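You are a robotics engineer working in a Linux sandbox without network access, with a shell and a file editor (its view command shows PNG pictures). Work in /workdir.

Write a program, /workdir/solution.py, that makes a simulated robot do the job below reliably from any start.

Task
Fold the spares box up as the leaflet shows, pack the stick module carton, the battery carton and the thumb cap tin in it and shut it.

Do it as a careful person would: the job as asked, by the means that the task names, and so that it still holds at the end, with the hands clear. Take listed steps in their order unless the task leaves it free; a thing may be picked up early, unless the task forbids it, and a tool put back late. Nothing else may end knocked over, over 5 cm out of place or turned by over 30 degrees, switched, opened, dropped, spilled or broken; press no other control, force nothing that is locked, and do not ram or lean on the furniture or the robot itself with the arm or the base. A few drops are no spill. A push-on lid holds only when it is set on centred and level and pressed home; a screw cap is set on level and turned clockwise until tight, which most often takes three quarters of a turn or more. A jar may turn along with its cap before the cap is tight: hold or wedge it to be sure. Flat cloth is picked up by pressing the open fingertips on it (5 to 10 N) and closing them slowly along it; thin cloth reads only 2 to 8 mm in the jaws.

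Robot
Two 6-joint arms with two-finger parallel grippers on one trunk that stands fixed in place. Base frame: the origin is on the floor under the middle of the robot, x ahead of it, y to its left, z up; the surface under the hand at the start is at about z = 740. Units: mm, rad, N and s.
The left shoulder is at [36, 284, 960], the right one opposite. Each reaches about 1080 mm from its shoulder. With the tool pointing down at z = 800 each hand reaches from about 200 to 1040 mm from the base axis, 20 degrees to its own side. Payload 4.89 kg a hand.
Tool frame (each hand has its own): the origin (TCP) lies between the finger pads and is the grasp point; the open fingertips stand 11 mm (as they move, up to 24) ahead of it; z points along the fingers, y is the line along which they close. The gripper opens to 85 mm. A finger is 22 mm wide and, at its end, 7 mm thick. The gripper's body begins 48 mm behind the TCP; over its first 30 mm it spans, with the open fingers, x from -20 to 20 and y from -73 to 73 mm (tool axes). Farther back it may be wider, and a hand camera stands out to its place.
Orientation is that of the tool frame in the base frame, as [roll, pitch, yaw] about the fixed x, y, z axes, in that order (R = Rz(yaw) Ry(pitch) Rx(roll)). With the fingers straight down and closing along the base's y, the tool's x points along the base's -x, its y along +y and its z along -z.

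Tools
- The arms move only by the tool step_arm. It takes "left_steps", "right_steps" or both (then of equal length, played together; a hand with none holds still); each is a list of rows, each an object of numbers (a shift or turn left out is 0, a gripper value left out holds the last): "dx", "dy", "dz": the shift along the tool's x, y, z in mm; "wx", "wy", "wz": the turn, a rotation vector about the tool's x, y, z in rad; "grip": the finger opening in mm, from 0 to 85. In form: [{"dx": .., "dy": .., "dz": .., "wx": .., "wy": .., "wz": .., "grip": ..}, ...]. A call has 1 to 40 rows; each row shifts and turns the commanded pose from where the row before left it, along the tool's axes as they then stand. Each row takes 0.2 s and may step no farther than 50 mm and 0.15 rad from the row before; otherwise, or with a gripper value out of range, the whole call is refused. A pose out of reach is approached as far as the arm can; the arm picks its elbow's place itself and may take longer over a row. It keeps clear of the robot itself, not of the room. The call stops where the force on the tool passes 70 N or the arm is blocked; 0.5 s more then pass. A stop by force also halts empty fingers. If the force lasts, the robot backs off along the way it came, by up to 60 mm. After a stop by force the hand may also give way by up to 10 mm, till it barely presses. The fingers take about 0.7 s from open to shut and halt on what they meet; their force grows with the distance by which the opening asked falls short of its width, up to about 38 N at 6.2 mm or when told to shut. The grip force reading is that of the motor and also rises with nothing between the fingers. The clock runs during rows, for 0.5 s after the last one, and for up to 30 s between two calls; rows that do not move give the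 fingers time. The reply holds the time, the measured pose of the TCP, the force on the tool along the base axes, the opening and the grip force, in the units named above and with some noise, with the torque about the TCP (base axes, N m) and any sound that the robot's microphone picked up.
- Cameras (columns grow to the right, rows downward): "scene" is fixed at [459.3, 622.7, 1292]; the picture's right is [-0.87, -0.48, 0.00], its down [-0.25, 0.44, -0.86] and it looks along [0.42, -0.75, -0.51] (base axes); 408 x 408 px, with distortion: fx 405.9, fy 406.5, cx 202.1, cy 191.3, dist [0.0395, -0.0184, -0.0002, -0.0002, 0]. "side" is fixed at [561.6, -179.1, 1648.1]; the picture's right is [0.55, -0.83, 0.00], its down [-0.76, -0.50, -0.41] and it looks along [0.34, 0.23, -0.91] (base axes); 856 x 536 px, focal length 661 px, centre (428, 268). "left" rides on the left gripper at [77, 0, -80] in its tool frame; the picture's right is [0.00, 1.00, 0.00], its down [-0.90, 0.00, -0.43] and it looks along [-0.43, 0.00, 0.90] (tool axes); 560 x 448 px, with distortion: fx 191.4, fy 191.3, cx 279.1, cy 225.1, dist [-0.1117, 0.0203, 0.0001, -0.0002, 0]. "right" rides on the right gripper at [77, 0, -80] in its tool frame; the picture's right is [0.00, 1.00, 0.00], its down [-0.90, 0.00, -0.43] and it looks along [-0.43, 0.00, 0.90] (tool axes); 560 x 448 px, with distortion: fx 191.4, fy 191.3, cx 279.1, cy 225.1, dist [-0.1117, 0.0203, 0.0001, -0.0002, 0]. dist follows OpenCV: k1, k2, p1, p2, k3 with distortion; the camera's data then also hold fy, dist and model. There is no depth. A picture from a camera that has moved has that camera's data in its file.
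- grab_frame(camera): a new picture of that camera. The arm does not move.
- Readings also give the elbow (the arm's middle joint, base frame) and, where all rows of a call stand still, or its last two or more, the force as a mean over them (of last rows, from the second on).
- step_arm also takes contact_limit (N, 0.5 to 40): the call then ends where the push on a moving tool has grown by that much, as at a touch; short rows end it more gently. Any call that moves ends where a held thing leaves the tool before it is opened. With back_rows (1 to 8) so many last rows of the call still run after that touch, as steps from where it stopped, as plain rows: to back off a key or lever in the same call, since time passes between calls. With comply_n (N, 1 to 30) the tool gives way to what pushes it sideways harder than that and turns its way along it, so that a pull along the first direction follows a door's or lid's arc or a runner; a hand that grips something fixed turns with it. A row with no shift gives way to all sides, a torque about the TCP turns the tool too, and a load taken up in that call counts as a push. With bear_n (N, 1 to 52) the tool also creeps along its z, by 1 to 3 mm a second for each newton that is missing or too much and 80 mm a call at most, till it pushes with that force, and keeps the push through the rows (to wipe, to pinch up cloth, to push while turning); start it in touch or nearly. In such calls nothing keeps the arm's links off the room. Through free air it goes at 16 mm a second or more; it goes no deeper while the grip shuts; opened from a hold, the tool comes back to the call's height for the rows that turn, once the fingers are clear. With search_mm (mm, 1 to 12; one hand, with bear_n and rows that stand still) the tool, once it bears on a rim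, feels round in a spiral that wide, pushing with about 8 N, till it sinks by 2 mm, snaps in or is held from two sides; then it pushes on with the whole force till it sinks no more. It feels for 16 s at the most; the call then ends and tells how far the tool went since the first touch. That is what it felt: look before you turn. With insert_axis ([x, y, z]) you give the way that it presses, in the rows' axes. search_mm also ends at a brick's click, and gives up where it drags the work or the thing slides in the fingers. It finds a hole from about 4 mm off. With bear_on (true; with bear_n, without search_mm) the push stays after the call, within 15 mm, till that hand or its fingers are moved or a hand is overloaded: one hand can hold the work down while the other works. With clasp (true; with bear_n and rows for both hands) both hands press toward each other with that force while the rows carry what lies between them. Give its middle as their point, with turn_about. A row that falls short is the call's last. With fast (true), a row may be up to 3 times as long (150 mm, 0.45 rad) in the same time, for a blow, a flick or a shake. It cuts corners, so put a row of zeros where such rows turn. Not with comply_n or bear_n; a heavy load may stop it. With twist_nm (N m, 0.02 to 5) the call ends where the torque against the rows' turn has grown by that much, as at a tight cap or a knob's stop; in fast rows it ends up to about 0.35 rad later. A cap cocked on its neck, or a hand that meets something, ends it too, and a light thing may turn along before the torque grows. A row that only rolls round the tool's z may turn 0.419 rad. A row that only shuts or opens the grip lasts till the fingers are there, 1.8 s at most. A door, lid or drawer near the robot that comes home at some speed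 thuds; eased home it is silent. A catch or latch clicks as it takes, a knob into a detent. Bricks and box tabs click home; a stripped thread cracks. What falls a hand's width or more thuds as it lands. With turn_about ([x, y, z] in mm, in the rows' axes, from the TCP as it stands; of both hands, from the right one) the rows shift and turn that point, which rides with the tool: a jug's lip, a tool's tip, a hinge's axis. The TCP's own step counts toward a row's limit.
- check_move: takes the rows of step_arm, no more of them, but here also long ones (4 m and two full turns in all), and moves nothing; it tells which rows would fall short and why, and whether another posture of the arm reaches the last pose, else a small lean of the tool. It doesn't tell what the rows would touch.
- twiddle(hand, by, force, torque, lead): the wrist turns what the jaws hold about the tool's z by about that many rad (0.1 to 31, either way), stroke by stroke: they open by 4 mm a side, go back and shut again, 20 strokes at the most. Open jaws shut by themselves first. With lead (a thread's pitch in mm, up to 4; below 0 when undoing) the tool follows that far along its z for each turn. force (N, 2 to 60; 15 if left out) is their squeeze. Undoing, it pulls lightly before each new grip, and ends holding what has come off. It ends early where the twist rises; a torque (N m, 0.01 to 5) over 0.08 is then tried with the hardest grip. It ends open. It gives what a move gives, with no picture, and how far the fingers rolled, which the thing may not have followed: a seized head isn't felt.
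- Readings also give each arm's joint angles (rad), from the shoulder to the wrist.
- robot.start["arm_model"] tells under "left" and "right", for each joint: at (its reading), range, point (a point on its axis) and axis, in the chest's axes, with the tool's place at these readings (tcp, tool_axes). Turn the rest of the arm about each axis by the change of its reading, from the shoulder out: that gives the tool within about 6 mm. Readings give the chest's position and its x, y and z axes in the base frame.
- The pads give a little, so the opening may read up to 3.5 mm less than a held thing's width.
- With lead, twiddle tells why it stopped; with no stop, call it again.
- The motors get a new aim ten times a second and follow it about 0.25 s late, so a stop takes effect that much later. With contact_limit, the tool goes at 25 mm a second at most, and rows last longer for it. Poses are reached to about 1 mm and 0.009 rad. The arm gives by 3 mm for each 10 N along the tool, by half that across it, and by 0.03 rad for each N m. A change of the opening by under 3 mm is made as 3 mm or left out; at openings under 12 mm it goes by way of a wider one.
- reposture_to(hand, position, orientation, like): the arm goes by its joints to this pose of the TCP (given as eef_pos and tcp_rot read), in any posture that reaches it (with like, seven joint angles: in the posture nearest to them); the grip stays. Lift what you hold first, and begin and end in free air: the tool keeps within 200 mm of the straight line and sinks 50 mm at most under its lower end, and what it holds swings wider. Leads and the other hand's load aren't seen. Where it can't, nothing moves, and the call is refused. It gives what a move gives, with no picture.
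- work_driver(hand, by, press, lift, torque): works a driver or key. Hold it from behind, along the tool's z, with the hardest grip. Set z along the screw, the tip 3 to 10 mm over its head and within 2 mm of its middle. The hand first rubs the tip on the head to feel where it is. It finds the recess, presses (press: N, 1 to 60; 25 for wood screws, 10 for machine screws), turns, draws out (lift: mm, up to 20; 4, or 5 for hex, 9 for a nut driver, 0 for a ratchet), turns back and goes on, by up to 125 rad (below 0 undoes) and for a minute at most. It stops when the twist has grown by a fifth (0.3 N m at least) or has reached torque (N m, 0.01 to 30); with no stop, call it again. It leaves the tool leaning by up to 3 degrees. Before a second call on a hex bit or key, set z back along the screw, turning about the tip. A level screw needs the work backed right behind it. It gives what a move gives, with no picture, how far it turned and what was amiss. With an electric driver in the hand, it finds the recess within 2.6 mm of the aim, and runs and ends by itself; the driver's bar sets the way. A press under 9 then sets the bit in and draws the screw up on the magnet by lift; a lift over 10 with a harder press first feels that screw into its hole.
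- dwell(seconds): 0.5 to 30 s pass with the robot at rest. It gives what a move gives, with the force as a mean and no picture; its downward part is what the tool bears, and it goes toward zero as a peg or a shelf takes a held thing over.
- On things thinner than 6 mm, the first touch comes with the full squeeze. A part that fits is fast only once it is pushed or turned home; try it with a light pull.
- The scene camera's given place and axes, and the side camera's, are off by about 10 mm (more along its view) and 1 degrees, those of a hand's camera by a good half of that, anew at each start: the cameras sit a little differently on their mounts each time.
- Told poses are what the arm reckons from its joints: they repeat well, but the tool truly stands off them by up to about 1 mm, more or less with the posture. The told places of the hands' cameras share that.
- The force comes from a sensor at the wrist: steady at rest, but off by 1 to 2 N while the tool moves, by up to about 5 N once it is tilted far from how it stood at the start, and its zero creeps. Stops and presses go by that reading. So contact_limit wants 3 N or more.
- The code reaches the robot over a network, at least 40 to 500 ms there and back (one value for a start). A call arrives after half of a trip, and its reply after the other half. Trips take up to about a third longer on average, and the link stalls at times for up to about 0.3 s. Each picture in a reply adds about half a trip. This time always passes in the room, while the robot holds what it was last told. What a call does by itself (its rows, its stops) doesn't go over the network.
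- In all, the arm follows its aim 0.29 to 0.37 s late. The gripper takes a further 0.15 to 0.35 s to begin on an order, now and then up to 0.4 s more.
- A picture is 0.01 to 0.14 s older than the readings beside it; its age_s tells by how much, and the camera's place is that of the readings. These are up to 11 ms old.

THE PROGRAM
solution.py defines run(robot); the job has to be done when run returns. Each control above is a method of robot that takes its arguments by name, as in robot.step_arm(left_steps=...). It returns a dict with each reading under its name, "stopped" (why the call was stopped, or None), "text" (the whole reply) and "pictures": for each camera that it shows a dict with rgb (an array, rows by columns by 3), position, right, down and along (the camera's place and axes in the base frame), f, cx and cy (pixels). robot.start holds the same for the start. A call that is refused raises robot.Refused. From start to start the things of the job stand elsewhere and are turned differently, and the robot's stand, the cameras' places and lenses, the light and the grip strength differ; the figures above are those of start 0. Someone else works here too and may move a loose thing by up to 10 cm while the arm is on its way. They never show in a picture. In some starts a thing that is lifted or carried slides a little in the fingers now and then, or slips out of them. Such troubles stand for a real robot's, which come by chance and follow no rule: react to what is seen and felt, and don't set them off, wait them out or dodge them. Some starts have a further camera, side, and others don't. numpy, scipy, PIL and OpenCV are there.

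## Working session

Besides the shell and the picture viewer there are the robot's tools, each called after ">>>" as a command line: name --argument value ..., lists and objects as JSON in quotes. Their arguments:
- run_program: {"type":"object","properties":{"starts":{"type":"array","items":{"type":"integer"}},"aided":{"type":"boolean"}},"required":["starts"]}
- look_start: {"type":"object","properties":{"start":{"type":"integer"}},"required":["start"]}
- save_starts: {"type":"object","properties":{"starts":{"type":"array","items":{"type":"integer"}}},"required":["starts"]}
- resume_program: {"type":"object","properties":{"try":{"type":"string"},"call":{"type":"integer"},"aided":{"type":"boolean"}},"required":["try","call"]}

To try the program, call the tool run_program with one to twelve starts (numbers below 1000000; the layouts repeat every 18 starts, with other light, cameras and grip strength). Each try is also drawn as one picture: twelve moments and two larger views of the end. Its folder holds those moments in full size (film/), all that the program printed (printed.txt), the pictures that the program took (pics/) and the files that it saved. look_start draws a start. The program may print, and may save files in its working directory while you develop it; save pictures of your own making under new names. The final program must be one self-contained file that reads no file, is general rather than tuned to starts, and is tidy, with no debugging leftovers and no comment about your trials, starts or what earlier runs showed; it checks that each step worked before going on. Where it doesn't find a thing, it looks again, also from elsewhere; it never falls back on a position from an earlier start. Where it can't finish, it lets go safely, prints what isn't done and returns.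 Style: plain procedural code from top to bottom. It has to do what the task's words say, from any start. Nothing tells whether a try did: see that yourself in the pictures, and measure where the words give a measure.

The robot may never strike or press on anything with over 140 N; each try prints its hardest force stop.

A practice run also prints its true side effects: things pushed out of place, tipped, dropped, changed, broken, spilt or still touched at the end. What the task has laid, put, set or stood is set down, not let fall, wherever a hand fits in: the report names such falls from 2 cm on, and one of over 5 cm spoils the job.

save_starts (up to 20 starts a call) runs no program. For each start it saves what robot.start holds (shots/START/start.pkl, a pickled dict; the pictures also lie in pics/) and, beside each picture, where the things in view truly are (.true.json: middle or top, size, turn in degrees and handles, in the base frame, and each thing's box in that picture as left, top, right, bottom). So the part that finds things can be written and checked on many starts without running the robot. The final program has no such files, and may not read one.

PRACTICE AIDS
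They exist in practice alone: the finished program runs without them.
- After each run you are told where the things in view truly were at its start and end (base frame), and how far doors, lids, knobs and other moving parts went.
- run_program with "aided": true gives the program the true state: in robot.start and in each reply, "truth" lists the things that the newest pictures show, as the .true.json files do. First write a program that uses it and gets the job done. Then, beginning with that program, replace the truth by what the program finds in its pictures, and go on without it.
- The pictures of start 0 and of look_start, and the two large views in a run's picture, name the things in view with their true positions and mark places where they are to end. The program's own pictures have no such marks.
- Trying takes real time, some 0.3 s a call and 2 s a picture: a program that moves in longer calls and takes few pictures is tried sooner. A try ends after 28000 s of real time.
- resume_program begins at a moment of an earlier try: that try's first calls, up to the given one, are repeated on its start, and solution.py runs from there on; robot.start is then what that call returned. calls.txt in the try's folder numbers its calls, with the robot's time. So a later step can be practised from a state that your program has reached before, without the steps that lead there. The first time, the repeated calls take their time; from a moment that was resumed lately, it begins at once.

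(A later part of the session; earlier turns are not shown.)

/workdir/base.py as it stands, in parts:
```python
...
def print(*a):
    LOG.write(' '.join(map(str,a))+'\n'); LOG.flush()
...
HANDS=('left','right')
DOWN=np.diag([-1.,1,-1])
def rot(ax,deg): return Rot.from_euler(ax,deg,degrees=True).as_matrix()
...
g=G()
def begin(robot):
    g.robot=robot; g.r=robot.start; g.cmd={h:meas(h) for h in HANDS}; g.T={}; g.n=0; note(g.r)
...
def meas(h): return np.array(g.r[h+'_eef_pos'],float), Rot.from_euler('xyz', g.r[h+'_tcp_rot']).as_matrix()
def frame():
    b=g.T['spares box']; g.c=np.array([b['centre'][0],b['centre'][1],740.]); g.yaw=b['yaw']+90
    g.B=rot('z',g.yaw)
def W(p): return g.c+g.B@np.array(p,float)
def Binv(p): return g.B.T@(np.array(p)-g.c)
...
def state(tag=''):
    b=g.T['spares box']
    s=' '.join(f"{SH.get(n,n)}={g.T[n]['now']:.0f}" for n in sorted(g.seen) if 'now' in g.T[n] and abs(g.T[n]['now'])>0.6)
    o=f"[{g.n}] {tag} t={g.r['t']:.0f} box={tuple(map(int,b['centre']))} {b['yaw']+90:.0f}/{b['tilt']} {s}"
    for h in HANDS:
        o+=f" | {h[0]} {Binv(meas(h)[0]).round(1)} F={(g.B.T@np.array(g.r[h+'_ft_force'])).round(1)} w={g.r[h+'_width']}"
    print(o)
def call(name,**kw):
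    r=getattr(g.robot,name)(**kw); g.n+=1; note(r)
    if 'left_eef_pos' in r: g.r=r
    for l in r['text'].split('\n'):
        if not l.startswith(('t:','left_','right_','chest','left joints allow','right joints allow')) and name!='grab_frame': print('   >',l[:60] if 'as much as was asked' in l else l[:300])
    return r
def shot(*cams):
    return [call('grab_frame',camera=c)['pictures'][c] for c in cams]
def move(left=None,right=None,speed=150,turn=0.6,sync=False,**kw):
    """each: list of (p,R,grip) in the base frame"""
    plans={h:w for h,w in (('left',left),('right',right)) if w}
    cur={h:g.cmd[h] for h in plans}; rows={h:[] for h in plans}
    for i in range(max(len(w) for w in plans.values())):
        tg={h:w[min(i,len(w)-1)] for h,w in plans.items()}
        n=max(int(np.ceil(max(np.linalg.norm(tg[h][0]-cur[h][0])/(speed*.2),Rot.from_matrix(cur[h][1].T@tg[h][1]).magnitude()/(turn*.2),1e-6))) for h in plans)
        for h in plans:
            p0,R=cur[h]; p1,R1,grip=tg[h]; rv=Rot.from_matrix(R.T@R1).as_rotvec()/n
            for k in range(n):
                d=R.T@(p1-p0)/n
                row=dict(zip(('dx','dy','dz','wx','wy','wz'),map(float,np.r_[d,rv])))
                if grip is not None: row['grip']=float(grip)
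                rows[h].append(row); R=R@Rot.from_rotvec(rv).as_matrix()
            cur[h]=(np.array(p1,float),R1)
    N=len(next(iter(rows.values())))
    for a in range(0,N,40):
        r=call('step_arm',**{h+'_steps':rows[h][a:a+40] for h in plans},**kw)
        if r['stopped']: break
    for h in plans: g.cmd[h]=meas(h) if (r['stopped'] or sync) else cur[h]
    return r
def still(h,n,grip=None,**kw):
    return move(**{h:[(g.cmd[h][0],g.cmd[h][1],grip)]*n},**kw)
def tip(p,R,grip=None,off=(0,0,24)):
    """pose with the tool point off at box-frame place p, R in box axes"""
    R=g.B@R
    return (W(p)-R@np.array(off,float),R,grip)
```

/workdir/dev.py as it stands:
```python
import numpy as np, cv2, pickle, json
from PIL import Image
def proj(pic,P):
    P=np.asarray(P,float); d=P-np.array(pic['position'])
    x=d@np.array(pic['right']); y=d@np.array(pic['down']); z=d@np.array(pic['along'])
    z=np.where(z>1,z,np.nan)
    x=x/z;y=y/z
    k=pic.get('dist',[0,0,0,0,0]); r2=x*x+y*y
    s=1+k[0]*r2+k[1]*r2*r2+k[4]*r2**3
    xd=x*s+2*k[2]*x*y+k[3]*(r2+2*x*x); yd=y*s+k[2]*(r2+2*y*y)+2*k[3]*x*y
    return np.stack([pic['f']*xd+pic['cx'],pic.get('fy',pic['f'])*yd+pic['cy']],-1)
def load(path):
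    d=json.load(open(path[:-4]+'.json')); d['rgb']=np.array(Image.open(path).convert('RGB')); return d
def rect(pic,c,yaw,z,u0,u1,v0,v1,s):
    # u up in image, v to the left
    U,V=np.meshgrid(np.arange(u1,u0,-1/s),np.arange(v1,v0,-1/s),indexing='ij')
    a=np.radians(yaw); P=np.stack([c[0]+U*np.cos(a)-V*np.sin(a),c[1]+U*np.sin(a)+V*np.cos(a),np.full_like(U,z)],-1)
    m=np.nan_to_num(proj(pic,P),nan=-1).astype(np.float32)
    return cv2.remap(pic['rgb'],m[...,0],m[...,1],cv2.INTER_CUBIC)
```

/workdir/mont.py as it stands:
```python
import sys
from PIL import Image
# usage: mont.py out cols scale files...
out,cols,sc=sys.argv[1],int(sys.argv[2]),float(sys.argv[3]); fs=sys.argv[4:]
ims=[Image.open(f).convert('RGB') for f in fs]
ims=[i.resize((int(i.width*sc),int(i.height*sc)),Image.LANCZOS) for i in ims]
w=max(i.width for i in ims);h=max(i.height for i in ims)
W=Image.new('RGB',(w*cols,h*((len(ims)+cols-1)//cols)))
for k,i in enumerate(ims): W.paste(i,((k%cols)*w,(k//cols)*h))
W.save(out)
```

```bash
cd /workdir
python3 -c "
from dev import *
ims=[]
for k in range(18):
    p=load(f'shots/{k}/pics/000_side.png'); im=rect(p,(0,0),0,740,520,1220,-400,480,0.45)
    for x in range(600,1201,100): cv2.line(im,(0,int((1220-x)*.45)),(400,int((1220-x)*.45)),(255,0,255),1)
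    for y in range(-300,401,100): cv2.line(im,(int((480-y)*.45),0),(int((480-y)*.45),400),(255,0,255) if y else (0,0,255),1)
    cv2.putText(im,str(k),(5,20),0,0.7,(255,255,0),2)
    ims.append(im)
ims+= [ims[0]*0]*2
Image.fromarray(np.vstack([np.hstack(ims[i:i+5]) for i in range(0,20,5)])).save('v/m.png')
im=Image.open('shots/13/pics/000_side.png'); im.crop((0,0,380,345)).rotate(-35,Image.BICUBIC,expand=True).resize((1400,1380),Image.LANCZOS).crop((100,150,1350,1150)).save('v/m2.png')
"
```

```text
(no output)
```

View /workdir/v/m.png

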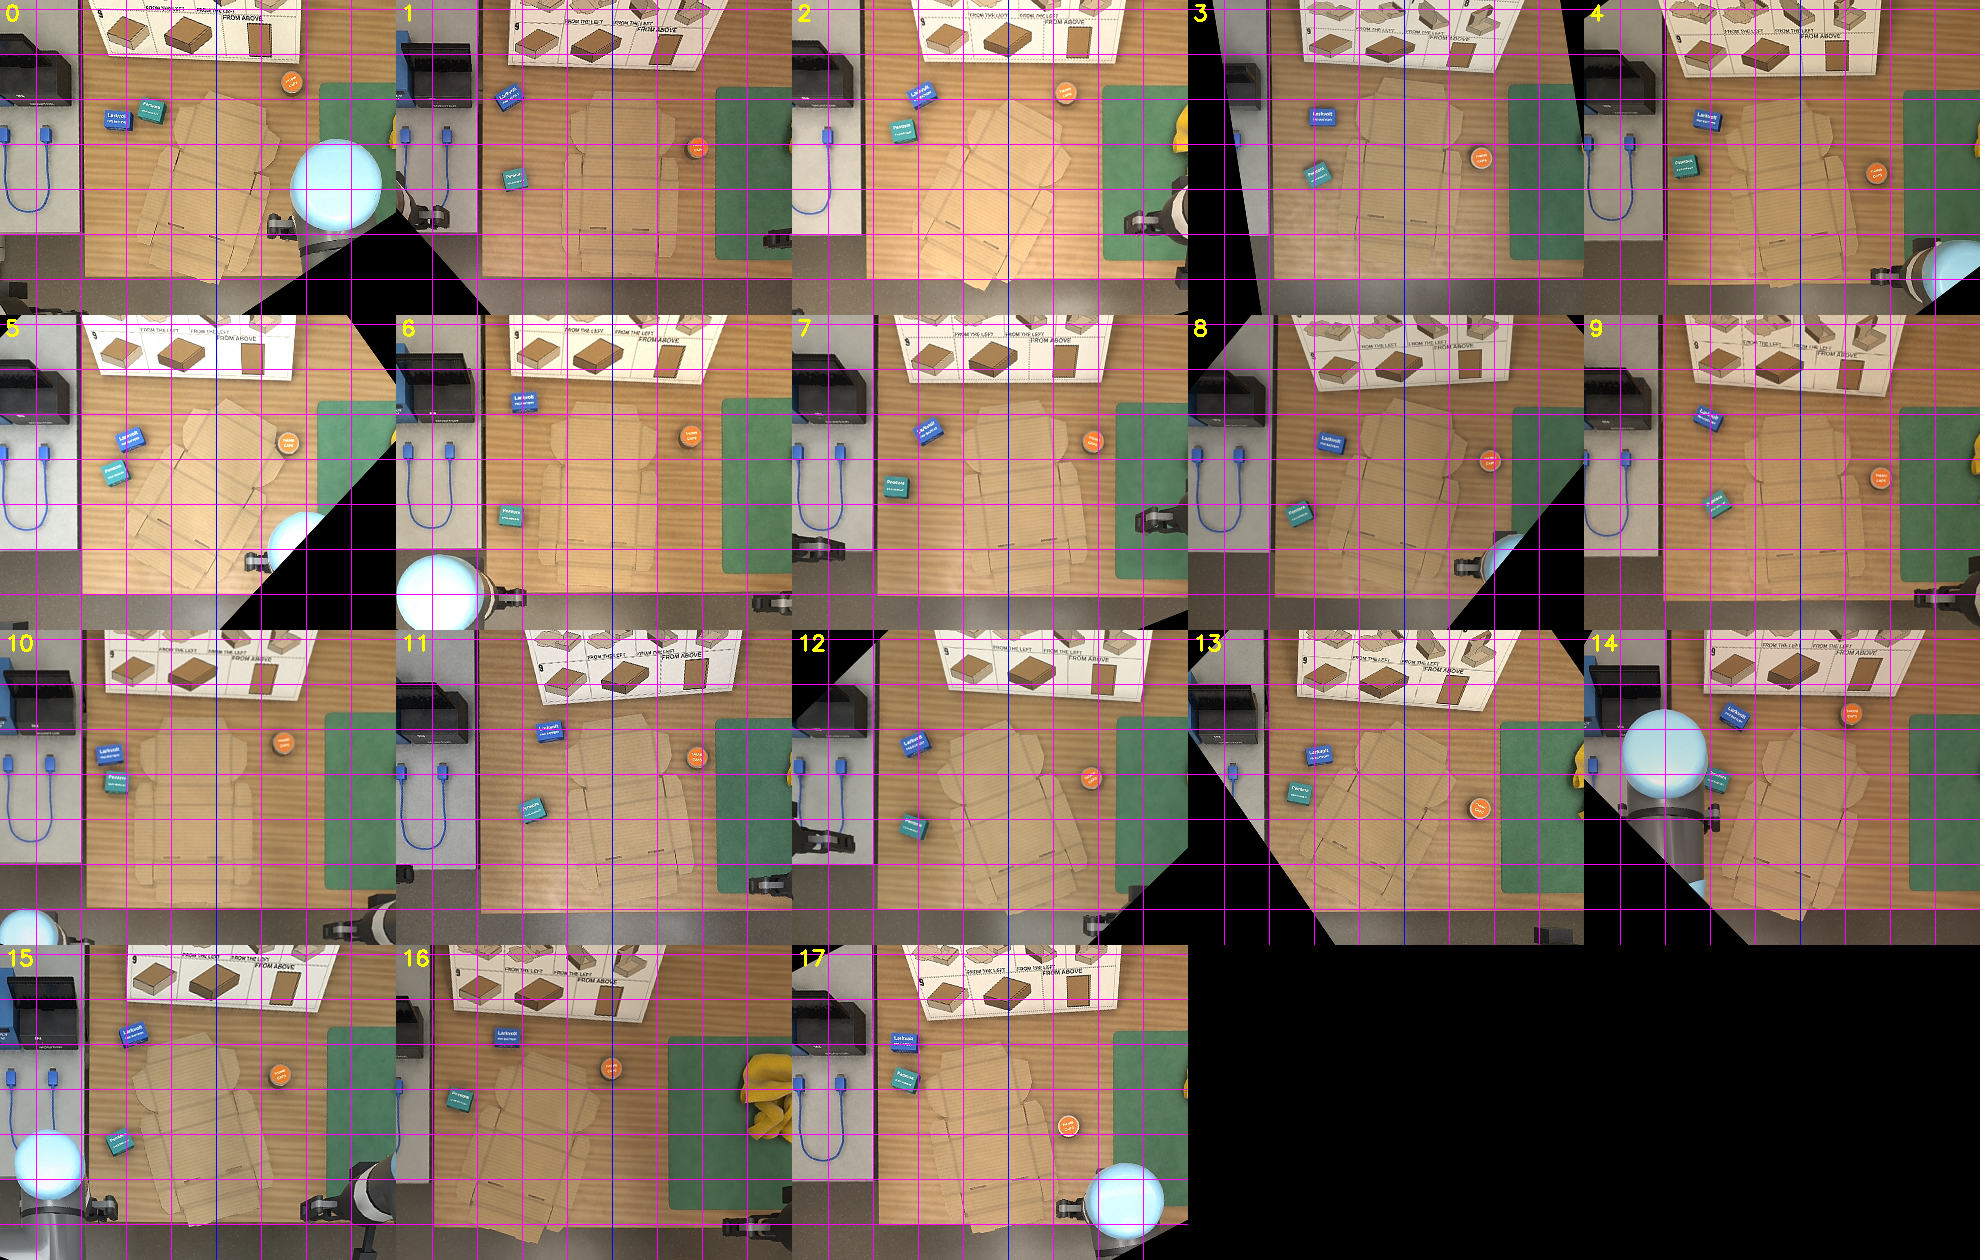

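View /workdir/v/m2.png

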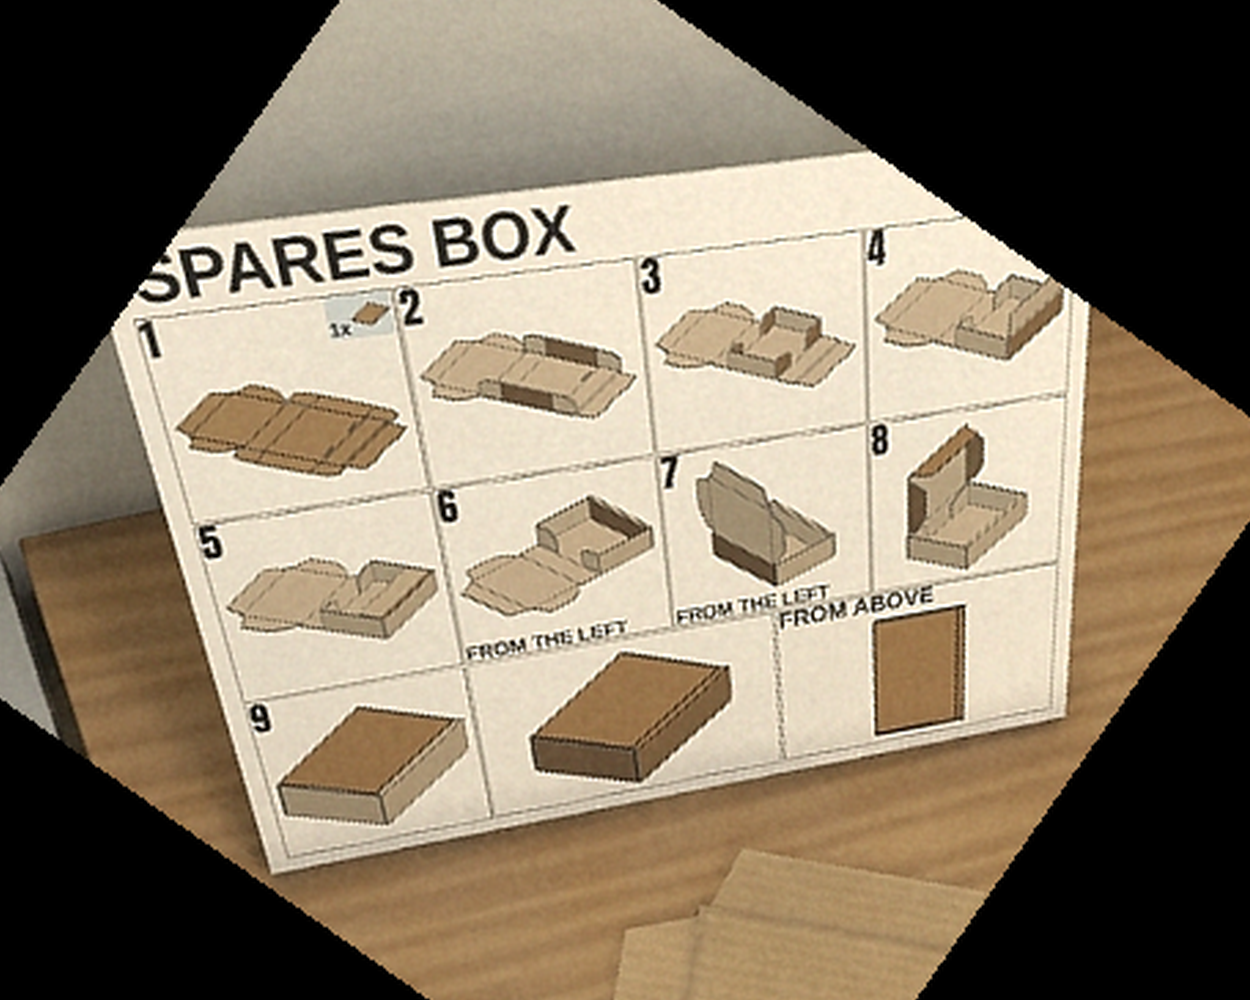

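```bash
cd /workdir
python3 - <<'EOF'
s=open('base.py').read()
a=s.index('def frame():'); b=s.index('def W(p)')
s=s[:a]+'''PIV={'spares box':(0,0),'front wall':(-61.7,0),'back wall':(61.8,0),'left side':(0,86.4),'right side':(0,-86.4)}
def frame():
    b=g.T['spares box']; A=[];Q=[]
    for n,p in PIV.items():
        if n in g.seen: A.append(p); Q.append(g.T[n].get('pivot',g.T[n]['centre'])[:2])
    A=np.array(A,float);Q=np.array(Q,float); a=A-A.mean(0); q=Q-Q.mean(0)
    y=np.degrees(np.arctan2((a[:,0]*q[:,1]-a[:,1]*q[:,0]).sum(),(a*q).sum())) if len(A)>2 else b['yaw']+90
    g.yaw=float(np.clip(y,b['yaw']+89.5,b['yaw']+90.5)); g.B=rot('z',g.yaw)
    g.c=np.r_[Q.mean(0)-g.B[:2,:2]@A.mean(0),740.]
'''+s[b:]
s=s.replace("""    if 'left_eef_pos' in r: g.r=r
""","""    if 'left_eef_pos' in r: g.r=r
    if name=='step_arm' and r['stopped'] and 'as much as was asked' in r['stopped']: return r
""")
s+='''
def ext(w): return np.sqrt(57.15**2-(w/2-5.7)**2)-32.7
HAND={1:'left',-1:'right'}
def go(s,wps,**kw): return move(**{HAND[s]:wps},**kw)
def at(s,off):
    p,R=meas(HAND[s]); return Binv(p+R@np.array(off,float))
def force(s): return g.B.T@np.array(g.r[HAND[s]+'_ft_force'])
def shift(s,d,grip=None,**kw):
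    p,R=g.cmd[HAND[s]]; return go(s,[(p+g.B@np.array(d,float),R,grip)],**kw)
def rest(s,n=3,grip=None): return still(HAND[s],n,grip)
def sd(a): return np.sin(np.radians(a))
def cd(a): return np.cos(np.radians(a))
'''
open('base.py','w').write(s)
EOF
cat > p1.py <<'EOF'
def park(s,grip=None):
    return tip((-20,s*230,130),DOWN,grip)
def up(s,z=90,grip=None):
    p,R=g.cmd[HAND[s]]; return (np.r_[p[:2],max(p[2],740+z)],R,grip)
def drag(x,y,yaw=0):
    s=1
    R=DOWN; off=(0,0,ext(85))
    go(s,[tip((0,0,120),R,85,off),tip((0,0,10),R,85,off)])
    go(s,[tip((0,0,-5),R,85,off)],speed=15,contact_limit=4); state('touch')
    shift(s,(0,0,-2.5)); rest(s); state('press')
    p,_=g.cmd['left']
    go(s,[(np.r_[x,y,p[2]],rot('z',yaw)@DOWN,85)],speed=50,turn=.25); state('dragged')
    shift(s,(0,0,60)); frame()
def hold(s,u,v,lean=20,depth=7):
    R=rot('x',-s*lean)@DOWN; off=(0,s*7,24)
    go(s,[up(s),tip((u,v,75),R,0,off),tip((u,v,8),R,0,off)])
    go(s,[tip((u,v,-5),R,0,off)],speed=15,contact_limit=4)
    shift(s,(0,0,-depth),speed=20); rest(s); state('held')
def flap(s,name,H,out,L,top,R0,side,w=85,rr=.72):
    """H: point on hinge (u,v); out: unit 2-vector; side: sign of tool y of the working finger"""
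    H=np.array(H,float); out=np.array(out,float); off=(0,side*w/2,ext(w))
    P=lambda d,z,R=R0: tip(np.r_[H+out*d,z],R,w,off)
    go(s,[up(s),P(L+9,70),P(L+9,5)])
    go(s,[P(L+9,-6)],speed=15,contact_limit=3)
    z=at(s,off)[2]+.3
    go(s,[P(L+9,z)])
    go(s,[P(L-8,z)],speed=10,contact_limit=4)
    e=(at(s,off)[:2]-H)@out; print('edge',name,round(e-L,1),'z',round(z,1)); h=e-L
    path=[P(e-4,z)]*2+[P(h+L*cd(a)-4+a/15,z+L*sd(a)) for a in (4,8,13,19,26,34,42,50)]
    go(s,path,speed=25); state(name+' 50')
    path=[P(h+L*cd(a)+1.25*sd(a),z+L*sd(52)) for a in (65,80)]
    path+=[P(h+rr*L*cd(a)+1.25*sd(a),z+1.25+rr*L*sd(a)-1.25*cd(a)) for a in np.linspace(95,top,5)]
    go(s,path+path[-1:]*2,speed=40); state(name+' top')
    go(s,[P(h+5,z+L*.8),P(h+L*.6,z+L*.8),P(h+L*.6,70)],speed=80); state(name+' rest')
def side(s,top=140):
    flap(s,'side',(0,s*86.4),(0,s),43.5,top,rot('x',-s*5)@DOWN,s)
def ear(s,e,wf=22):
    w=48; R=DOWN
    def P(du,dv,z=14,w=w):
        # du: finger middle beyond the hinge; dv: inner pad inside of the hinge
        return tip((e*(58.2+du),s*(86.4-dv),z),R,w,(0,-s*w/2,ext(w)))
    go(s,[up(s),P(34,-32,70),P(34,-32)])
    go(s,[P(34,5),P(28,20),P(16,28)],speed=50); state('ear 70')
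    go(s,[P(-5,29),P(-30,28)],speed=50); state('ear 120')
    go(s,[P(-38,24,w=36),P(-41,wf-1.25,w=wf)],speed=25); rest(s); state('ear top')
    go(s,[P(-41,wf+10,w=w)],speed=30); rest(s,2)
    go(s,[P(-25,32),P(0,32),P(18,30),P(18,30,70)],speed=60); state('ear rest')
def run(robot):
    begin(robot); frame()
    move(right=[(np.array([620,-330,930.]),DOWN,0)])
    drag(660,10); shot('side'); frame(); state('placed')
    for s in (1,-1):
        hold(-s,0,-s*45 if s==1 else -s*35)
        frame(); side(s)
        go(-s,[up(-s)]); state(); 
    shot('side')
    for s in (1,-1):
        hold(-s,0,-s*45); frame()
        for e in (-1,1): ear(s,e)
        go(-s,[up(-s)]); state()
    move(left=[park(1)],right=[park(-1)])
    shot('side','scene','left','right'); state('end')
EOF
cat base.py p1.py > solution.py
```

```text
(no output)
```

>>> run_program --starts '[0]' --aided true

```text
start 0: the program ran to its end; ended at 154 s after 80 calls; force stops 1, the hardest at 84 N; side effects: none; picture: runs/007_start0/film.png
truly, at the start (base frame, mm): spares box middle [751.0, 23.0, 741.0], turned -108.0 degrees; stick module carton middle [963.0, 133.0, 750.0], turned -105.0 degrees; spares box inside top [753.0, 22.0, 743.0], turned -108.0 degrees; battery carton middle [943.0, 207.0, 749.0], turned -95.0 degrees; thumb cap tin middle [1022.0, -175.0, 750.0], turned -63.0 degrees; spares box right side middle [718.0, -81.0, 741.0], turned to 0.0 degrees (shut 90.0, open 0.0); spares box inner wall middle [624.0, 63.0, 741.0], turned to -0.0 degrees (shut 90.0, open 0.0); spares box right front ear middle [637.0, -55.0, 741.0], turned to -0.0 degrees (shut 90.0, open 0.0); spares box left front ear middle [702.0, 151.0, 741.0], turned to -0.0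 degrees (shut 90.0, open 0.0); spares box wall top middle [648.0, 55.0, 741.0], turned to -0.0 degrees (shut 90.0, open 0.0); spares box right back ear middle [797.0, -105.0, 741.0], turned to 0.0 degrees (shut 90.0, open 0.0); spares box front wall middle [672.0, 48.0, 741.0], turned to -0.0 degrees (shut 90.0, open 0.0); spares box right lid wing middle [878.0, -120.0, 741.0], turned to 0.0 degrees (shut 90.0, open 0.0); spares box left side middle [784.0, 126.0, 741.0], turned to 0.0 degrees (shut 90.0, open 0.0); spares box back wall middle [830.0, -2.0, 741.0], turned to -0.0 degrees (shut 90.0, open 0.0); spares box lid middle [905.0, -26.0, 741.0], turned to -0.0 degrees (shut 90.0, open 0.0)
truly, at the end (base frame, mm): spares box middle [697.0, 27.0, 741.0], turned -99.0 degrees; stick module carton middle [963.0, 133.0, 750.0], turned -105.0 degrees; spares box inside top [699.0, 26.0, 743.0], turned -99.0 degrees; battery carton middle [943.0, 207.0, 749.0], turned -95.0 degrees; thumb cap tin middle [1022.0, -175.0, 750.0], turned -63.0 degrees; spares box right side middle [681.0, -80.0, 742.0], turned to 0.1 degrees (shut 90.0, open 0.0); spares box left side middle [714.0, 133.0, 742.0], turned to 0.1 degrees (shut 90.0, open 0.0); spares box right front ear middle [596.0, -67.0, 742.0], turned to 0.0 degrees (shut 90.0, open 0.0); spares box left front ear middle [629.0, 146.0, 742.0], turned to 0.1 degrees (shut 90.0, open 0.0); spares box right back ear middle [762.0, -93.0, 742.0], turned to 0.2 degrees (shut 90.0, open 0.0); spares box left back ear middle [795.0, 121.0, 742.0], turned to 0.1 degrees (shut 90.0, open 0.0); blue lead middle [808.0, 414.0, 742.0]; spares box right lid wing middle [844.0, -95.0, 742.0], turned to 0.0 degrees (shut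 90.0, open 0.0); spares box left lid wing middle [874.0, 98.0, 742.0], turned to 0.0 degrees (shut 90.0, open 0.0); blue video plug middle [917.0, 369.0, 746.0], turned -90.0 degrees; spares box front wall middle [615.0, 39.0, 742.0], turned to 0.1 degrees (shut 90.0, open 0.0)
truly, parts that move: spares box right side turns from 90 (shut) to 0 (open) degrees: 0 at the start, 0 to 0.3 on the way, 0.1 at the end; spares box inner wall turns from 90 (shut) to 0 (open) degrees: -0 at the start, -0 to -0 on the way, -0 at the end; spares box right front ear turns from 90 (shut) to 0 (open) degrees: -0 at the start, -0 to -0 on the way, 0 at the end; spares box left front ear turns from 90 (shut) to 0 (open) degrees: -0 at the start, -0 to 0.1 on the way, 0.1 at the end; spares box wall top turns from 90 (shut) to 0 (open) degrees: -0 at the start, -0 to -0 on the way, -0 at the end; spares box right back ear turns from 90 (shut) to 0 (open) degrees: 0 at the start, 0 to 0.2 on the way, 0.2 at the end; spares box front wall turns from 90 (shut) to 0 (open) degrees: -0 at the start, -0 to 0.1 on the way, 0.1 at the end; spares box right lid wing turns from 90 (shut) to 0 (open) degrees: 0 at the start, 0 to 0 on the way, 0 at the end
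```

```bash
cd /workdir; cat $(ls -d runs/* | tail -1)/log.txt
```

```text
[3] touch t=8 box=(751, 23, 741) -18/0  | l [-0.4 -0.2 13. ] F=[-0.1 -0.3  0.8] w=85.3 | r [ -19.4 -376.1  190.5] F=[-0.5 -0.5  0.7] w=0.0
[5] press t=10 box=(751, 23, 741) -18/0  | l [-0.3 -0.2 12.8] F=[-1.2  0.1  4.4] w=85.3 | r [ -19.5 -376.2  190.5] F=[-0.4 -0.2  0.5] w=0.0
[6] dragged t=13 box=(695, 19, 741) -9/0  | l [-82.7 -39.2  12.9] F=[1.8 0.5 5.3] w=85.7 | r [ -19.5 -376.2  190.5] F=[-0.4 -0.3  0.7] w=0.0
[8] placed t=15 box=(695, 19, 742) -9/0  | l [-32.7 -13.6  70.3] F=[-0.2  0.2  0. ] w=85.3 | r [ -21.7 -356.3  190.4] F=[-0.6 -0.1  0.6] w=0.0
   > stops so far: 1, the hardest at 84 N
   > stopped in row 14 (right hand): the force on the tool passed its limit at 84 N (the readings are from after the stop) (hand on the other arm); the commanded pose is now the measured one
   > stops so far: 1, the hardest at 84 N
   > stops so far: 1, the hardest at 84 N
[12] held t=23 box=(695, 19, 742) -9/0  | l [-28.6  11.8  60.7] F=[-0.7  2.4 -2.7] w=85.3 | r [  2.9 -71.4 101.6] F=[ 0.6 -2.1  2.5] w=0.0
   > stops so far: 1, the hardest at 84 N
   > stops so far: 1, the hardest at 84 N
edge side 6.6 z -2.5
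   > stops so far: 1, the hardest at 84 N
[17] side 50 t=33 box=(695, 19, 742) -9/0  | l [-0.7 79.2 43.5] F=[-0.   0.1 -0.3] w=85.3 | r [  2.9 -70.5 100.4] F=[ 0.4 -0.2 -0.3] w=0.0
   > stops so far: 1, the hardest at 84 N
[18] side top t=36 box=(695, 19, 742) -9/0  | l [-0.7 28.8 33.4] F=[-0.2  0.1 -0.3] w=85.3 | r [  3.  -70.5 100.4] F=[ 0.3 -0.3 -0.2] w=0.0
   > stops so far: 1, the hardest at 84 N
[19] side rest t=38 box=(695, 19, 742) -9/0  | l [-0.4 78.5 83.2] F=[ 0.1  0.1 -0.6] w=85.3 | r [  3.  -70.5 100.3] F=[ 0.5 -0.2 -0.5] w=0.0
   > stops so far: 1, the hardest at 84 N
[20]  t=40 box=(695, 19, 742) -9/0  | l [-0.3 78.5 83.2] F=[ 0.  -0.1 -0.6] w=85.3 | r [  3.  -70.5 100.4] F=[ 0.5 -0.3 -0.1] w=0.0
   > stops so far: 1, the hardest at 84 N
   > stops so far: 1, the hardest at 84 N
   > stops so far: 1, the hardest at 84 N
[24] held t=47 box=(695, 19, 741) -9/0  | l [-0.7 36.8 24.6] F=[-3.4 -0.6 11.9] w=0.0 | r [  2.7 -70.5 100.6] F=[ 0.  -0.8 -0.1] w=0.0
   > stops so far: 1, the hardest at 84 N
   > stops so far: 1, the hardest at 84 N
edge side -2.3 z 0.3
   > stops so far: 1, the hardest at 84 N
[29] side 50 t=58 box=(696, 24, 742) -9/0  | l [-0.4 37.7 25.8] F=[ 0.  -0.8 -1.3] w=0.0 | r [  0.6 -70.1  47.8] F=[-0.3 -0.1 -0.4] w=85.3
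   > stops so far: 1, the hardest at 84 N
[30] side top t=61 box=(697, 28, 741) -9/0  | l [ 2.2 55.6 24.6] F=[  2.4  51.9 -10.2] w=0.0 | r [  5.  -34.4  43.9] F=[ -3.1 -55.5  15.1] w=81.7
   > stops so far: 1, the hardest at 84 N
[31] side rest t=63 box=(697, 27, 741) -9/0  | l [-0.4 37.6 25.9] F=[ 0.1 -0.4 -1. ] w=0.0 | r [  0.3 -68.7  84. ] F=[-0.9  0.1 -0.5] w=85.3
   > stops so far: 1, the hardest at 84 N
[32]  t=65 box=(697, 27, 741) -9/0  | l [-0.6 37.7 96.7] F=[-0.6 -0.7 -1.9] w=0.0 | r [  0.4 -68.8  83.6] F=[-1.   0.3 -0.6] w=85.3
   > stops so far: 1, the hardest at 84 N
   > stops so far: 1, the hardest at 84 N
   > stops so far: 1, the hardest at 84 N
[37] held t=72 box=(697, 27, 741) -9/0  | l [-0.9 37.6 97. ] F=[-0.4 -0.8 -1.7] w=0.0 | r [  1.  -46.6  25.4] F=[-3.7 -2.2 12.9] w=0.0
   > stops so far: 1, the hardest at 84 N
   > stops so far: 1, the hardest at 84 N
[39] ear 70 t=77 box=(697, 27, 741) -9/0  | l [-74.3  83.5  42.2] F=[-0.6  0.  -0.2] w=47.7 | r [  0.4 -54.7  25.5] F=[-3.3 -1.5 12.5] w=0.0
   > stops so far: 1, the hardest at 84 N
[40] ear 120 t=80 box=(697, 27, 741) -9/0  | l [-28.5  83.3  42.5] F=[-0.5 -0.1  0. ] w=47.7 | r [  0.4 -54.7  25.4] F=[-3.5 -1.7 13. ] w=0.0
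   > stops so far: 1, the hardest at 84 N
   > stops so far: 1, the hardest at 84 N
[42] ear top t=82 box=(697, 27, 741) -9/0  | l [-17.4  78.3  45.2] F=[-0.1  0.2 -0.1] w=22.1 | r [  0.5 -54.7  25.4] F=[-3.1 -1.5 12.7] w=0.0
   > stops so far: 1, the hardest at 84 N
   > stops so far: 1, the hardest at 84 N
   > stops so far: 1, the hardest at 84 N
[45] ear rest t=89 box=(697, 27, 741) -9/0  | l [-76.8  81.6  98.8] F=[-0.2 -0.3 -0.3] w=48.1 | r [  0.6 -54.6  25.5] F=[-2.7 -1.5 12.3] w=0.0
   > stops so far: 1, the hardest at 84 N
   > stops so far: 1, the hardest at 84 N
[47] ear 70 t=94 box=(697, 27, 741) -9/0  | l [74.  82.8 42.2] F=[ 0.1 -0.1  0. ] w=48.1 | r [  0.6 -54.6  25.4] F=[-2.4 -1.4 12.6] w=0.0
   > stops so far: 1, the hardest at 84 N
[48] ear 120 t=96 box=(697, 27, 741) -9/0  | l [28.2 82.9 42. ] F=[ 0.1  0.2 -0.1] w=48.1 | r [  0.6 -54.6  25.5] F=[-2.1 -1.4 12.2] w=0.0
   > stops so far: 1, the hardest at 84 N
   > stops so far: 1, the hardest at 84 N
[50] ear top t=99 box=(697, 27, 741) -9/0  | l [17.2 77.3 45. ] F=[0.2 0.2 0.1] w=22.1 | r [  0.7 -54.6  25.5] F=[-2.3 -1.6 12.7] w=0.0
   > stops so far: 1, the hardest at 84 N
   > stops so far: 1, the hardest at 84 N
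   > stops so far: 1, the hardest at 84 N
[53] ear rest t=106 box=(697, 27, 741) -9/0  | l [75.6 81.4 98.3] F=[ 0.2  0.  -0.3] w=48.1 | r [  0.7 -54.5  25.5] F=[-2.5 -1.  12.9] w=0.0
   > stops so far: 1, the hardest at 84 N
[54]  t=107 box=(697, 26, 742) -9/0  | l [75.9 81.2 97.9] F=[ 0.  -0.3 -0.4] w=48.1 | r [ -0.  -55.7  90.5] F=[0.4 0.3 0.2] w=0.0
   > stops so far: 1, the hardest at 84 N
   > stops so far: 1, the hardest at 84 N
   > stops so far: 1, the hardest at 84 N
   > stops so far: 1, the hardest at 84 N
[58] held t=114 box=(697, 26, 741) -9/0  | l [ 0.6 47.4 24.7] F=[-3.5 -0.4 10.3] w=0.0 | r [ -0.2 -55.5  90.8] F=[-0.  -0.4  0. ] w=0.0
   > stops so far: 1, the hardest at 84 N
   > stops so far: 1, the hardest at 84 N
[60] ear 70 t=120 box=(697, 26, 741) -9/0  | l [ 0.8 47.7 24.7] F=[-3.1 -0.7 10.7] w=0.0 | r [-74.3 -82.5  36. ] F=[-0.9 -0.2 -0.9] w=48.3
   > stops so far: 1, the hardest at 84 N
[61] ear 120 t=122 box=(697, 26, 741) -9/0  | l [ 0.8 47.7 24.7] F=[-3.3 -0.2 10.6] w=0.0 | r [-28.7 -82.5  35.5] F=[-1.3 -0.2  0. ] w=48.3
   > stops so far: 1, the hardest at 84 N
   > stops so far: 1, the hardest at 84 N
[63] ear top t=125 box=(697, 26, 741) -9/0  | l [ 0.9 47.6 24.7] F=[-2.9 -0.4 10.2] w=0.0 | r [-17.7 -77.   38.4] F=[-0.4 -0.8  0.2] w=22.1
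   > stops so far: 1, the hardest at 84 N
   > stops so far: 1, the hardest at 84 N
   > stops so far: 1, the hardest at 84 N
[66] ear rest t=131 box=(697, 26, 741) -9/0  | l [ 1.  47.6 24.7] F=[-2.3 -0.2  9.8] w=0.0 | r [-77.  -80.4  91.8] F=[ 0.1 -0.5 -0.4] w=48.1
   > stops so far: 1, the hardest at 84 N
   > stops so far: 1, the hardest at 84 N
[68] ear 70 t=136 box=(698, 26, 741) -9/0  | l [ 1.1 47.6 24.7] F=[-2.4 -0.8  9.9] w=0.0 | r [ 73.8 -82.2  35.9] F=[-0.4 -0.7  0.2] w=48.1
   > stops so far: 1, the hardest at 84 N
[69] ear 120 t=138 box=(698, 26, 741) -9/0  | l [ 1.1 47.6 24.7] F=[-2.2 -0.5 10. ] w=0.0 | r [ 28.1 -82.3  35.5] F=[-0.1 -0.2 -0.3] w=48.1
   > stops so far: 1, the hardest at 84 N
   > stops so far: 1, the hardest at 84 N
[71] ear top t=142 box=(698, 26, 741) -9/0  | l [ 1.1 47.6 24.7] F=[-2.2 -0.5 10.1] w=0.0 | r [ 17.  -76.3  38.3] F=[ 0.3 -1.   0.1] w=21.6
   > stops so far: 1, the hardest at 84 N
   > stops so far: 1, the hardest at 84 N
   > stops so far: 1, the hardest at 84 N
[74] ear rest t=148 box=(698, 26, 741) -9/0  | l [ 1.  47.4 24.7] F=[-1.7 -0.7  9.6] w=0.0 | r [ 75.6 -80.4  91.7] F=[-0.2 -0.  -0.8] w=48.7
   > stops so far: 1, the hardest at 84 N
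[75]  t=150 box=(697, 27, 741) -9/0  | l [ 0.2 47.5 96.2] F=[-0.3 -0.5 -1.9] w=0.0 | r [ 75.9 -80.3  91.2] F=[-0.7 -0.5 -0.5] w=48.7
   > stops so far: 1, the hardest at 84 N
[80] end t=152 box=(697, 27, 741) -9/0  | l [-20.7 230.6 159.3] F=[ 0.  -0.1 -0.6] w=0.0 | r [ -20.  -230.6  153.4] F=[-0.3 -0.2  0.4] w=48.7
```

```bash
cd /workdir
python3 - <<'EOF'
s=open('base.py').read()
a=s.index('def move('); b=s.index('def still(')
s=s[:a]+'''def balls(p,R,w):
    e=ext(w); k=64+9*w/85; S=[]
    for y in (-1,1):
        S+=[(x,y*(w/2+3),e-z,5) for x in (-7,7) for z in (4,14,24,34)]
        S+=[(0,y*(w/2+14),e-46,14),(0,y*((w/2+14+k-14)/2),(e-46-58)/2,15),(0,y*(k-13),-60,15),(0,y*(k-25),-78,18),(0,y*22,-62,21)]
    S+=[(0,0,z,r) for z,r in ((-88,38),(-110,40),(-135,43),(-165,43),(-195,43),(-225,47),(-255,47),(-275,45))]
    S+=[(82,0,-90,24),(60,0,-108,14)]
    S=np.array(S,float); return p+S[:,:3]@R.T,S[:,3]
def gap(a,b):
    (P,r),(Q,q)=balls(*a),balls(*b)
    return (np.linalg.norm(P[:,None]-Q[None],axis=2)-r[:,None]-q[None]).min()
def move(left=None,right=None,speed=150,turn=0.6,sync=False,**kw):
    """each: list of (p,R,grip) in the base frame"""
    plans={h:w for h,w in (('left',left),('right',right)) if w}
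    cur={h:g.cmd[h] for h in plans}; rows={h:[] for h in plans}
    wd={h:g.r[h+'_width'] for h in HANDS}; track={h:[(*g.cmd[h],wd[h])] for h in HANDS}
    for i in range(max(len(w) for w in plans.values())):
        tg={h:w[min(i,len(w)-1)] for h,w in plans.items()}
        n=max(int(np.ceil(max(np.linalg.norm(tg[h][0]-cur[h][0])/(speed*.2),Rot.from_matrix(cur[h][1].T@tg[h][1]).magnitude()/(turn*.2),1e-6))) for h in plans)
        for h in plans:
            p0,R=cur[h]; p1,R1,grip=tg[h]; rv=Rot.from_matrix(R.T@R1).as_rotvec()/n
            for k in range(n):
                d=R.T@(p1-p0)/n
                row=dict(zip(('dx','dy','dz','wx','wy','wz'),map(float,np.r_[d,rv])))
                if grip is not None: row['grip']=wd[h]=float(grip)
                rows[h].append(row); R=R@Rot.from_rotvec(rv).as_matrix()
                track[h].append((p0+(p1-p0)*(k+1)/n,R,wd[h]))
            cur[h]=(np.array(p1,float),R1)
    N=len(next(iter(rows.values())))
    m=min(gap(*[track[h][min(i,len(track[h])-1)] for h in HANDS]) for i in range(N+1))
    if m<8: print('   ! hand gap',round(m,1))
    if m<-4: raise Exception('hands would meet')
    for a in range(0,N,40):
        r=call('step_arm',**{h+'_steps':rows[h][a:a+40] for h in plans},**kw)
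        if r['stopped']: break
    for h in plans: g.cmd[h]=meas(h) if sync else cur[h]
    if r['stopped']:
        if "row's line" in r['stopped']:
            for h in plans:
                P=np.array([t[0] for t in track[h]]); q=meas(h)[0]; best=None
                for i in range(N):
                    d=P[i+1]-P[i]; t=np.clip((q-P[i])@d/max(d@d,1e-9),0,1); e=np.linalg.norm(P[i]+t*d-q)
                    if best is None or e<best[0]: best=(e,P[i]+t*d,track[h][i+round(t)][1])
                g.cmd[h]=best[1:]
        else:
            for h in HANDS: g.cmd[h]=meas(h)
            raise Exception(r['stopped'])
    return r
'''+s[b:]
s=s.replace("'right joints allow'))","'right joints allow','stops so far'))")
open('base.py','w').write(s)
EOF
cat > e2.py <<'EOF'
def touch(s,dz=-25,limit=3):
    r=shift(s,(0,0,dz),speed=15,contact_limit=limit)
def run(robot):
    begin(robot); frame()
    move(right=[(np.array([620,-330,930.]),DOWN,0)])
    s=1
    for w in (85,70,60,48,35,20,0):
        go(s,[tip((-20,190,12),DOWN,w,(0,0,ext(w)))]*3); touch(s); rest(s); print('w',w,g.r['left_width'],at(s,(0,0,ext(w))).round(1),force(s).round(1),(g.cmd['left'][0]-meas('left')[0]).round(1))
    for w,R,name in ((0,DOWN,'closed'),(85,DOWN,'open'),(0,rot('y',-15)@DOWN,'lean x'),(0,rot('x',-15)@DOWN,'lean y')):
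      for u,v,what in ((0,190,'table'),(0,0,'card')):
        frame()
        go(s,[tip((u,v,30),R,w,(0,0,ext(w))),tip((u,v,14),R,w,(0,0,ext(w)))]); touch(s); shift(s,(0,0,-6)); rest(s)
        c0=g.c.copy(); f0=force(s); p0=meas('left')[0]
        shift(s,(-25,0,0),speed=20); frame()
        print(name,what,'F0',f0.round(1),'F',force(s).round(1),'hand',(g.B.T@(meas('left')[0]-p0)).round(1),'box',(g.B.T@(g.c-c0)).round(1))
        shift(s,(0,0,30))
EOF
cat base.py e2.py > solution.py
```

```text
(no output)
```

>>> run_program --starts '[0]' --aided true

```text
start 0: the program crashed; ended at 73 s after 40 calls; force stops 0; side effects: none; picture: runs/008_start0/film.png
truly, at the start (base frame, mm): spares box middle [751.0, 23.0, 741.0], turned -108.0 degrees; stick module carton middle [963.0, 133.0, 750.0], turned -105.0 degrees; spares box inside top [753.0, 22.0, 743.0], turned -108.0 degrees; battery carton middle [943.0, 207.0, 749.0], turned -95.0 degrees; thumb cap tin middle [1022.0, -175.0, 750.0], turned -63.0 degrees; spares box right side middle [718.0, -81.0, 741.0], turned to 0.0 degrees (shut 90.0, open 0.0); spares box inner wall middle [624.0, 63.0, 741.0], turned to -0.0 degrees (shut 90.0, open 0.0); spares box right front ear middle [637.0, -55.0, 741.0], turned to -0.0 degrees (shut 90.0, open 0.0); spares box left front ear middle [702.0, 151.0, 741.0], turned to -0.0 degrees (shut 90.0, open 0.0); spares box wall top middle [648.0, 55.0, 741.0], turned to -0.0 degrees (shut 90.0, open 0.0); spares box right back ear middle [797.0, -105.0, 741.0], turned to 0.0 degrees (shut 90.0, open 0.0); spares box front wall middle [672.0, 48.0, 741.0], turned to -0.0 degrees (shut 90.0, open 0.0); spares box right lid wing middle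 [878.0, -120.0, 741.0], turned to 0.0 degrees (shut 90.0, open 0.0); spares box left side middle [784.0, 126.0, 741.0], turned to 0.0 degrees (shut 90.0, open 0.0); spares box back wall middle [830.0, -2.0, 741.0], turned to -0.0 degrees (shut 90.0, open 0.0); spares box lid middle [905.0, -26.0, 741.0], turned to -0.0 degrees (shut 90.0, open 0.0)
truly, at the end (base frame, mm): spares box middle [737.0, 27.0, 742.0], turned -108.0 degrees; stick module carton middle [963.0, 133.0, 750.0], turned -105.0 degrees; spares box inside top [739.0, 27.0, 743.0], turned -108.0 degrees; battery carton middle [943.0, 207.0, 749.0], turned -95.0 degrees; thumb cap tin middle [1022.0, -175.0, 750.0], turned -63.0 degrees; spares box left side middle [770.0, 130.0, 742.0], turned to 0.1 degrees (shut 90.0, open 0.0); spares box left front ear middle [688.0, 156.0, 742.0], turned to 0.0 degrees (shut 90.0, open 0.0); spares box left back ear middle [848.0, 105.0, 742.0], turned to 0.2 degrees (shut 90.0, open 0.0); spares box front wall middle [658.0, 52.0, 742.0], turned to 0.0 degrees (shut 90.0, open 0.0); blue lead middle [808.0, 414.0, 742.0]; spares box wall top middle [634.0, 60.0, 742.0], turned to -0.0 degrees (shut 90.0, open 0.0); blue video plug middle [917.0, 369.0, 746.0], turned -90.0 degrees; spares box left lid wing middle [923.0, 71.0, 742.0], turned to 0.0 degrees (shut 90.0, open 0.0); spares box inner wall middle [610.0, 67.0, 742.0], turned to -0.0 degrees (shut 90.0, open 0.0); spares box back wall middle [816.0, 2.0, 742.0], turned to -0.0 degrees (shut 90.0, open 0.0); spares box lid middle [891.0, -22.0, 741.0], turned to 0.0 degrees (shut 90.0, open 0.0)
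truly, parts that move: spares box right side turns from 90 (shut) to 0 (open) degrees: 0 at the start, 0 to 0.1 on the way, 0.1 at the end; spares box inner wall turns from 90 (shut) to 0 (open) degrees: -0 at the start, -0 to -0 on the way, -0 at the end; spares box right front ear turns from 90 (shut) to 0 (open) degrees: -0 at the start, -0 to -0 on the way, 0 at the end; spares box left front ear turns from 90 (shut) to 0 (open) degrees: -0 at the start, -0 to -0 on the way, 0 at the end; spares box wall top turns from 90 (shut) to 0 (open) degrees: -0 at the start, -0 to -0 on the way, -0 at the end; spares box right back ear turns from 90 (shut) to 0 (open) degrees: 0 at the start, 0 to 0.2 on the way, 0.2 at the end; spares box front wall turns from 90 (shut) to 0 (open) degrees: -0 at the start, -0 to -0 on the way, 0 at the end; spares box right lid wing turns from 90 (shut) to 0 (open) degrees: 0 at the start, 0 to 0 on the way, 0 at the end
Traceback (most recent call last):
  File "solution.py", line 127, in run
    shift(s,(0,0,30))
    ~~~~~^^^^^^^^^^^^
  File "solution.py", line 108, in shift
    p,R=g.cmd[HAND[s]]; return go(s,[(p+g.B@np.array(d,float),R,grip)],**kw)
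                               ~~^^^^^^^^^^^^^^^^^^^^^^^^^^^^^^^^^^^^^^^^^^^
  File "solution.py", line 103, in go
    def go(s,wps,**kw): return move(**{HAND[s]:wps},**kw)
                               ~~~~^^^^^^^^^^^^^^^^^^^^^^
  File "solution.py", line 92, in move
    raise Exception(r['stopped'])
Exception: stopped in row 1 (left hand): the held thing left the tool; the commanded pose is now the measured one
```

```bash
cd /workdir; cat $(ls -d runs/* | tail -1)/log.txt
```

```text
w 85 85.3 [-20.4 189.9  -0.5] [-0.3 -0.1  0.9] [ 0.3 -0.1 -0.1]
w 70 70.3 [-20.6 189.8  -0.9] [-0.2 -0.2  1. ] [ 0.5 -0.1  0. ]
w 60 60.5 [-20.4 189.7  -0.7] [-0.3  0.   0.6] [ 0.4  0.1 -0.1]
w 48 48.3 [-20.6 189.8  -0.8] [ 0.  -0.1  0.3] [ 0.5 -0.1  0. ]
w 35 35.3 [-20.6 189.7  -0.9] [0.1 0.1 0.4] [ 0.5  0.  -0.1]
w 20 20.4 [-20.6 189.5  -0.8] [0.2 0.1 0.3] [0.6 0.2 0. ]
w 0 0.0 [-20.7 189.9  -1.1] [-0.1  0.2  0.3] [ 0.6 -0.2  0. ]
closed table F0 [-3.8 -0.3 11.9] F [ 5.1 -0.2  9.4] hand [-22.3  -0.2   0.2] box [0. 0. 0.]
closed card F0 [-3.7  0.9 11.5] F [3.5 0.4 9.8] hand [-22.5  -0.1   0.2] box [-13.8  -0.2   0. ]
open table F0 [-3.6  1.3 11.5] F [ 4.7 -0.1  7.9] hand [-22.4  -0.2  -0.9] box [-0. -0.  0.]
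   > stopped in row 1 (left hand): the held thing left the tool; the commanded pose is now the measured one
```

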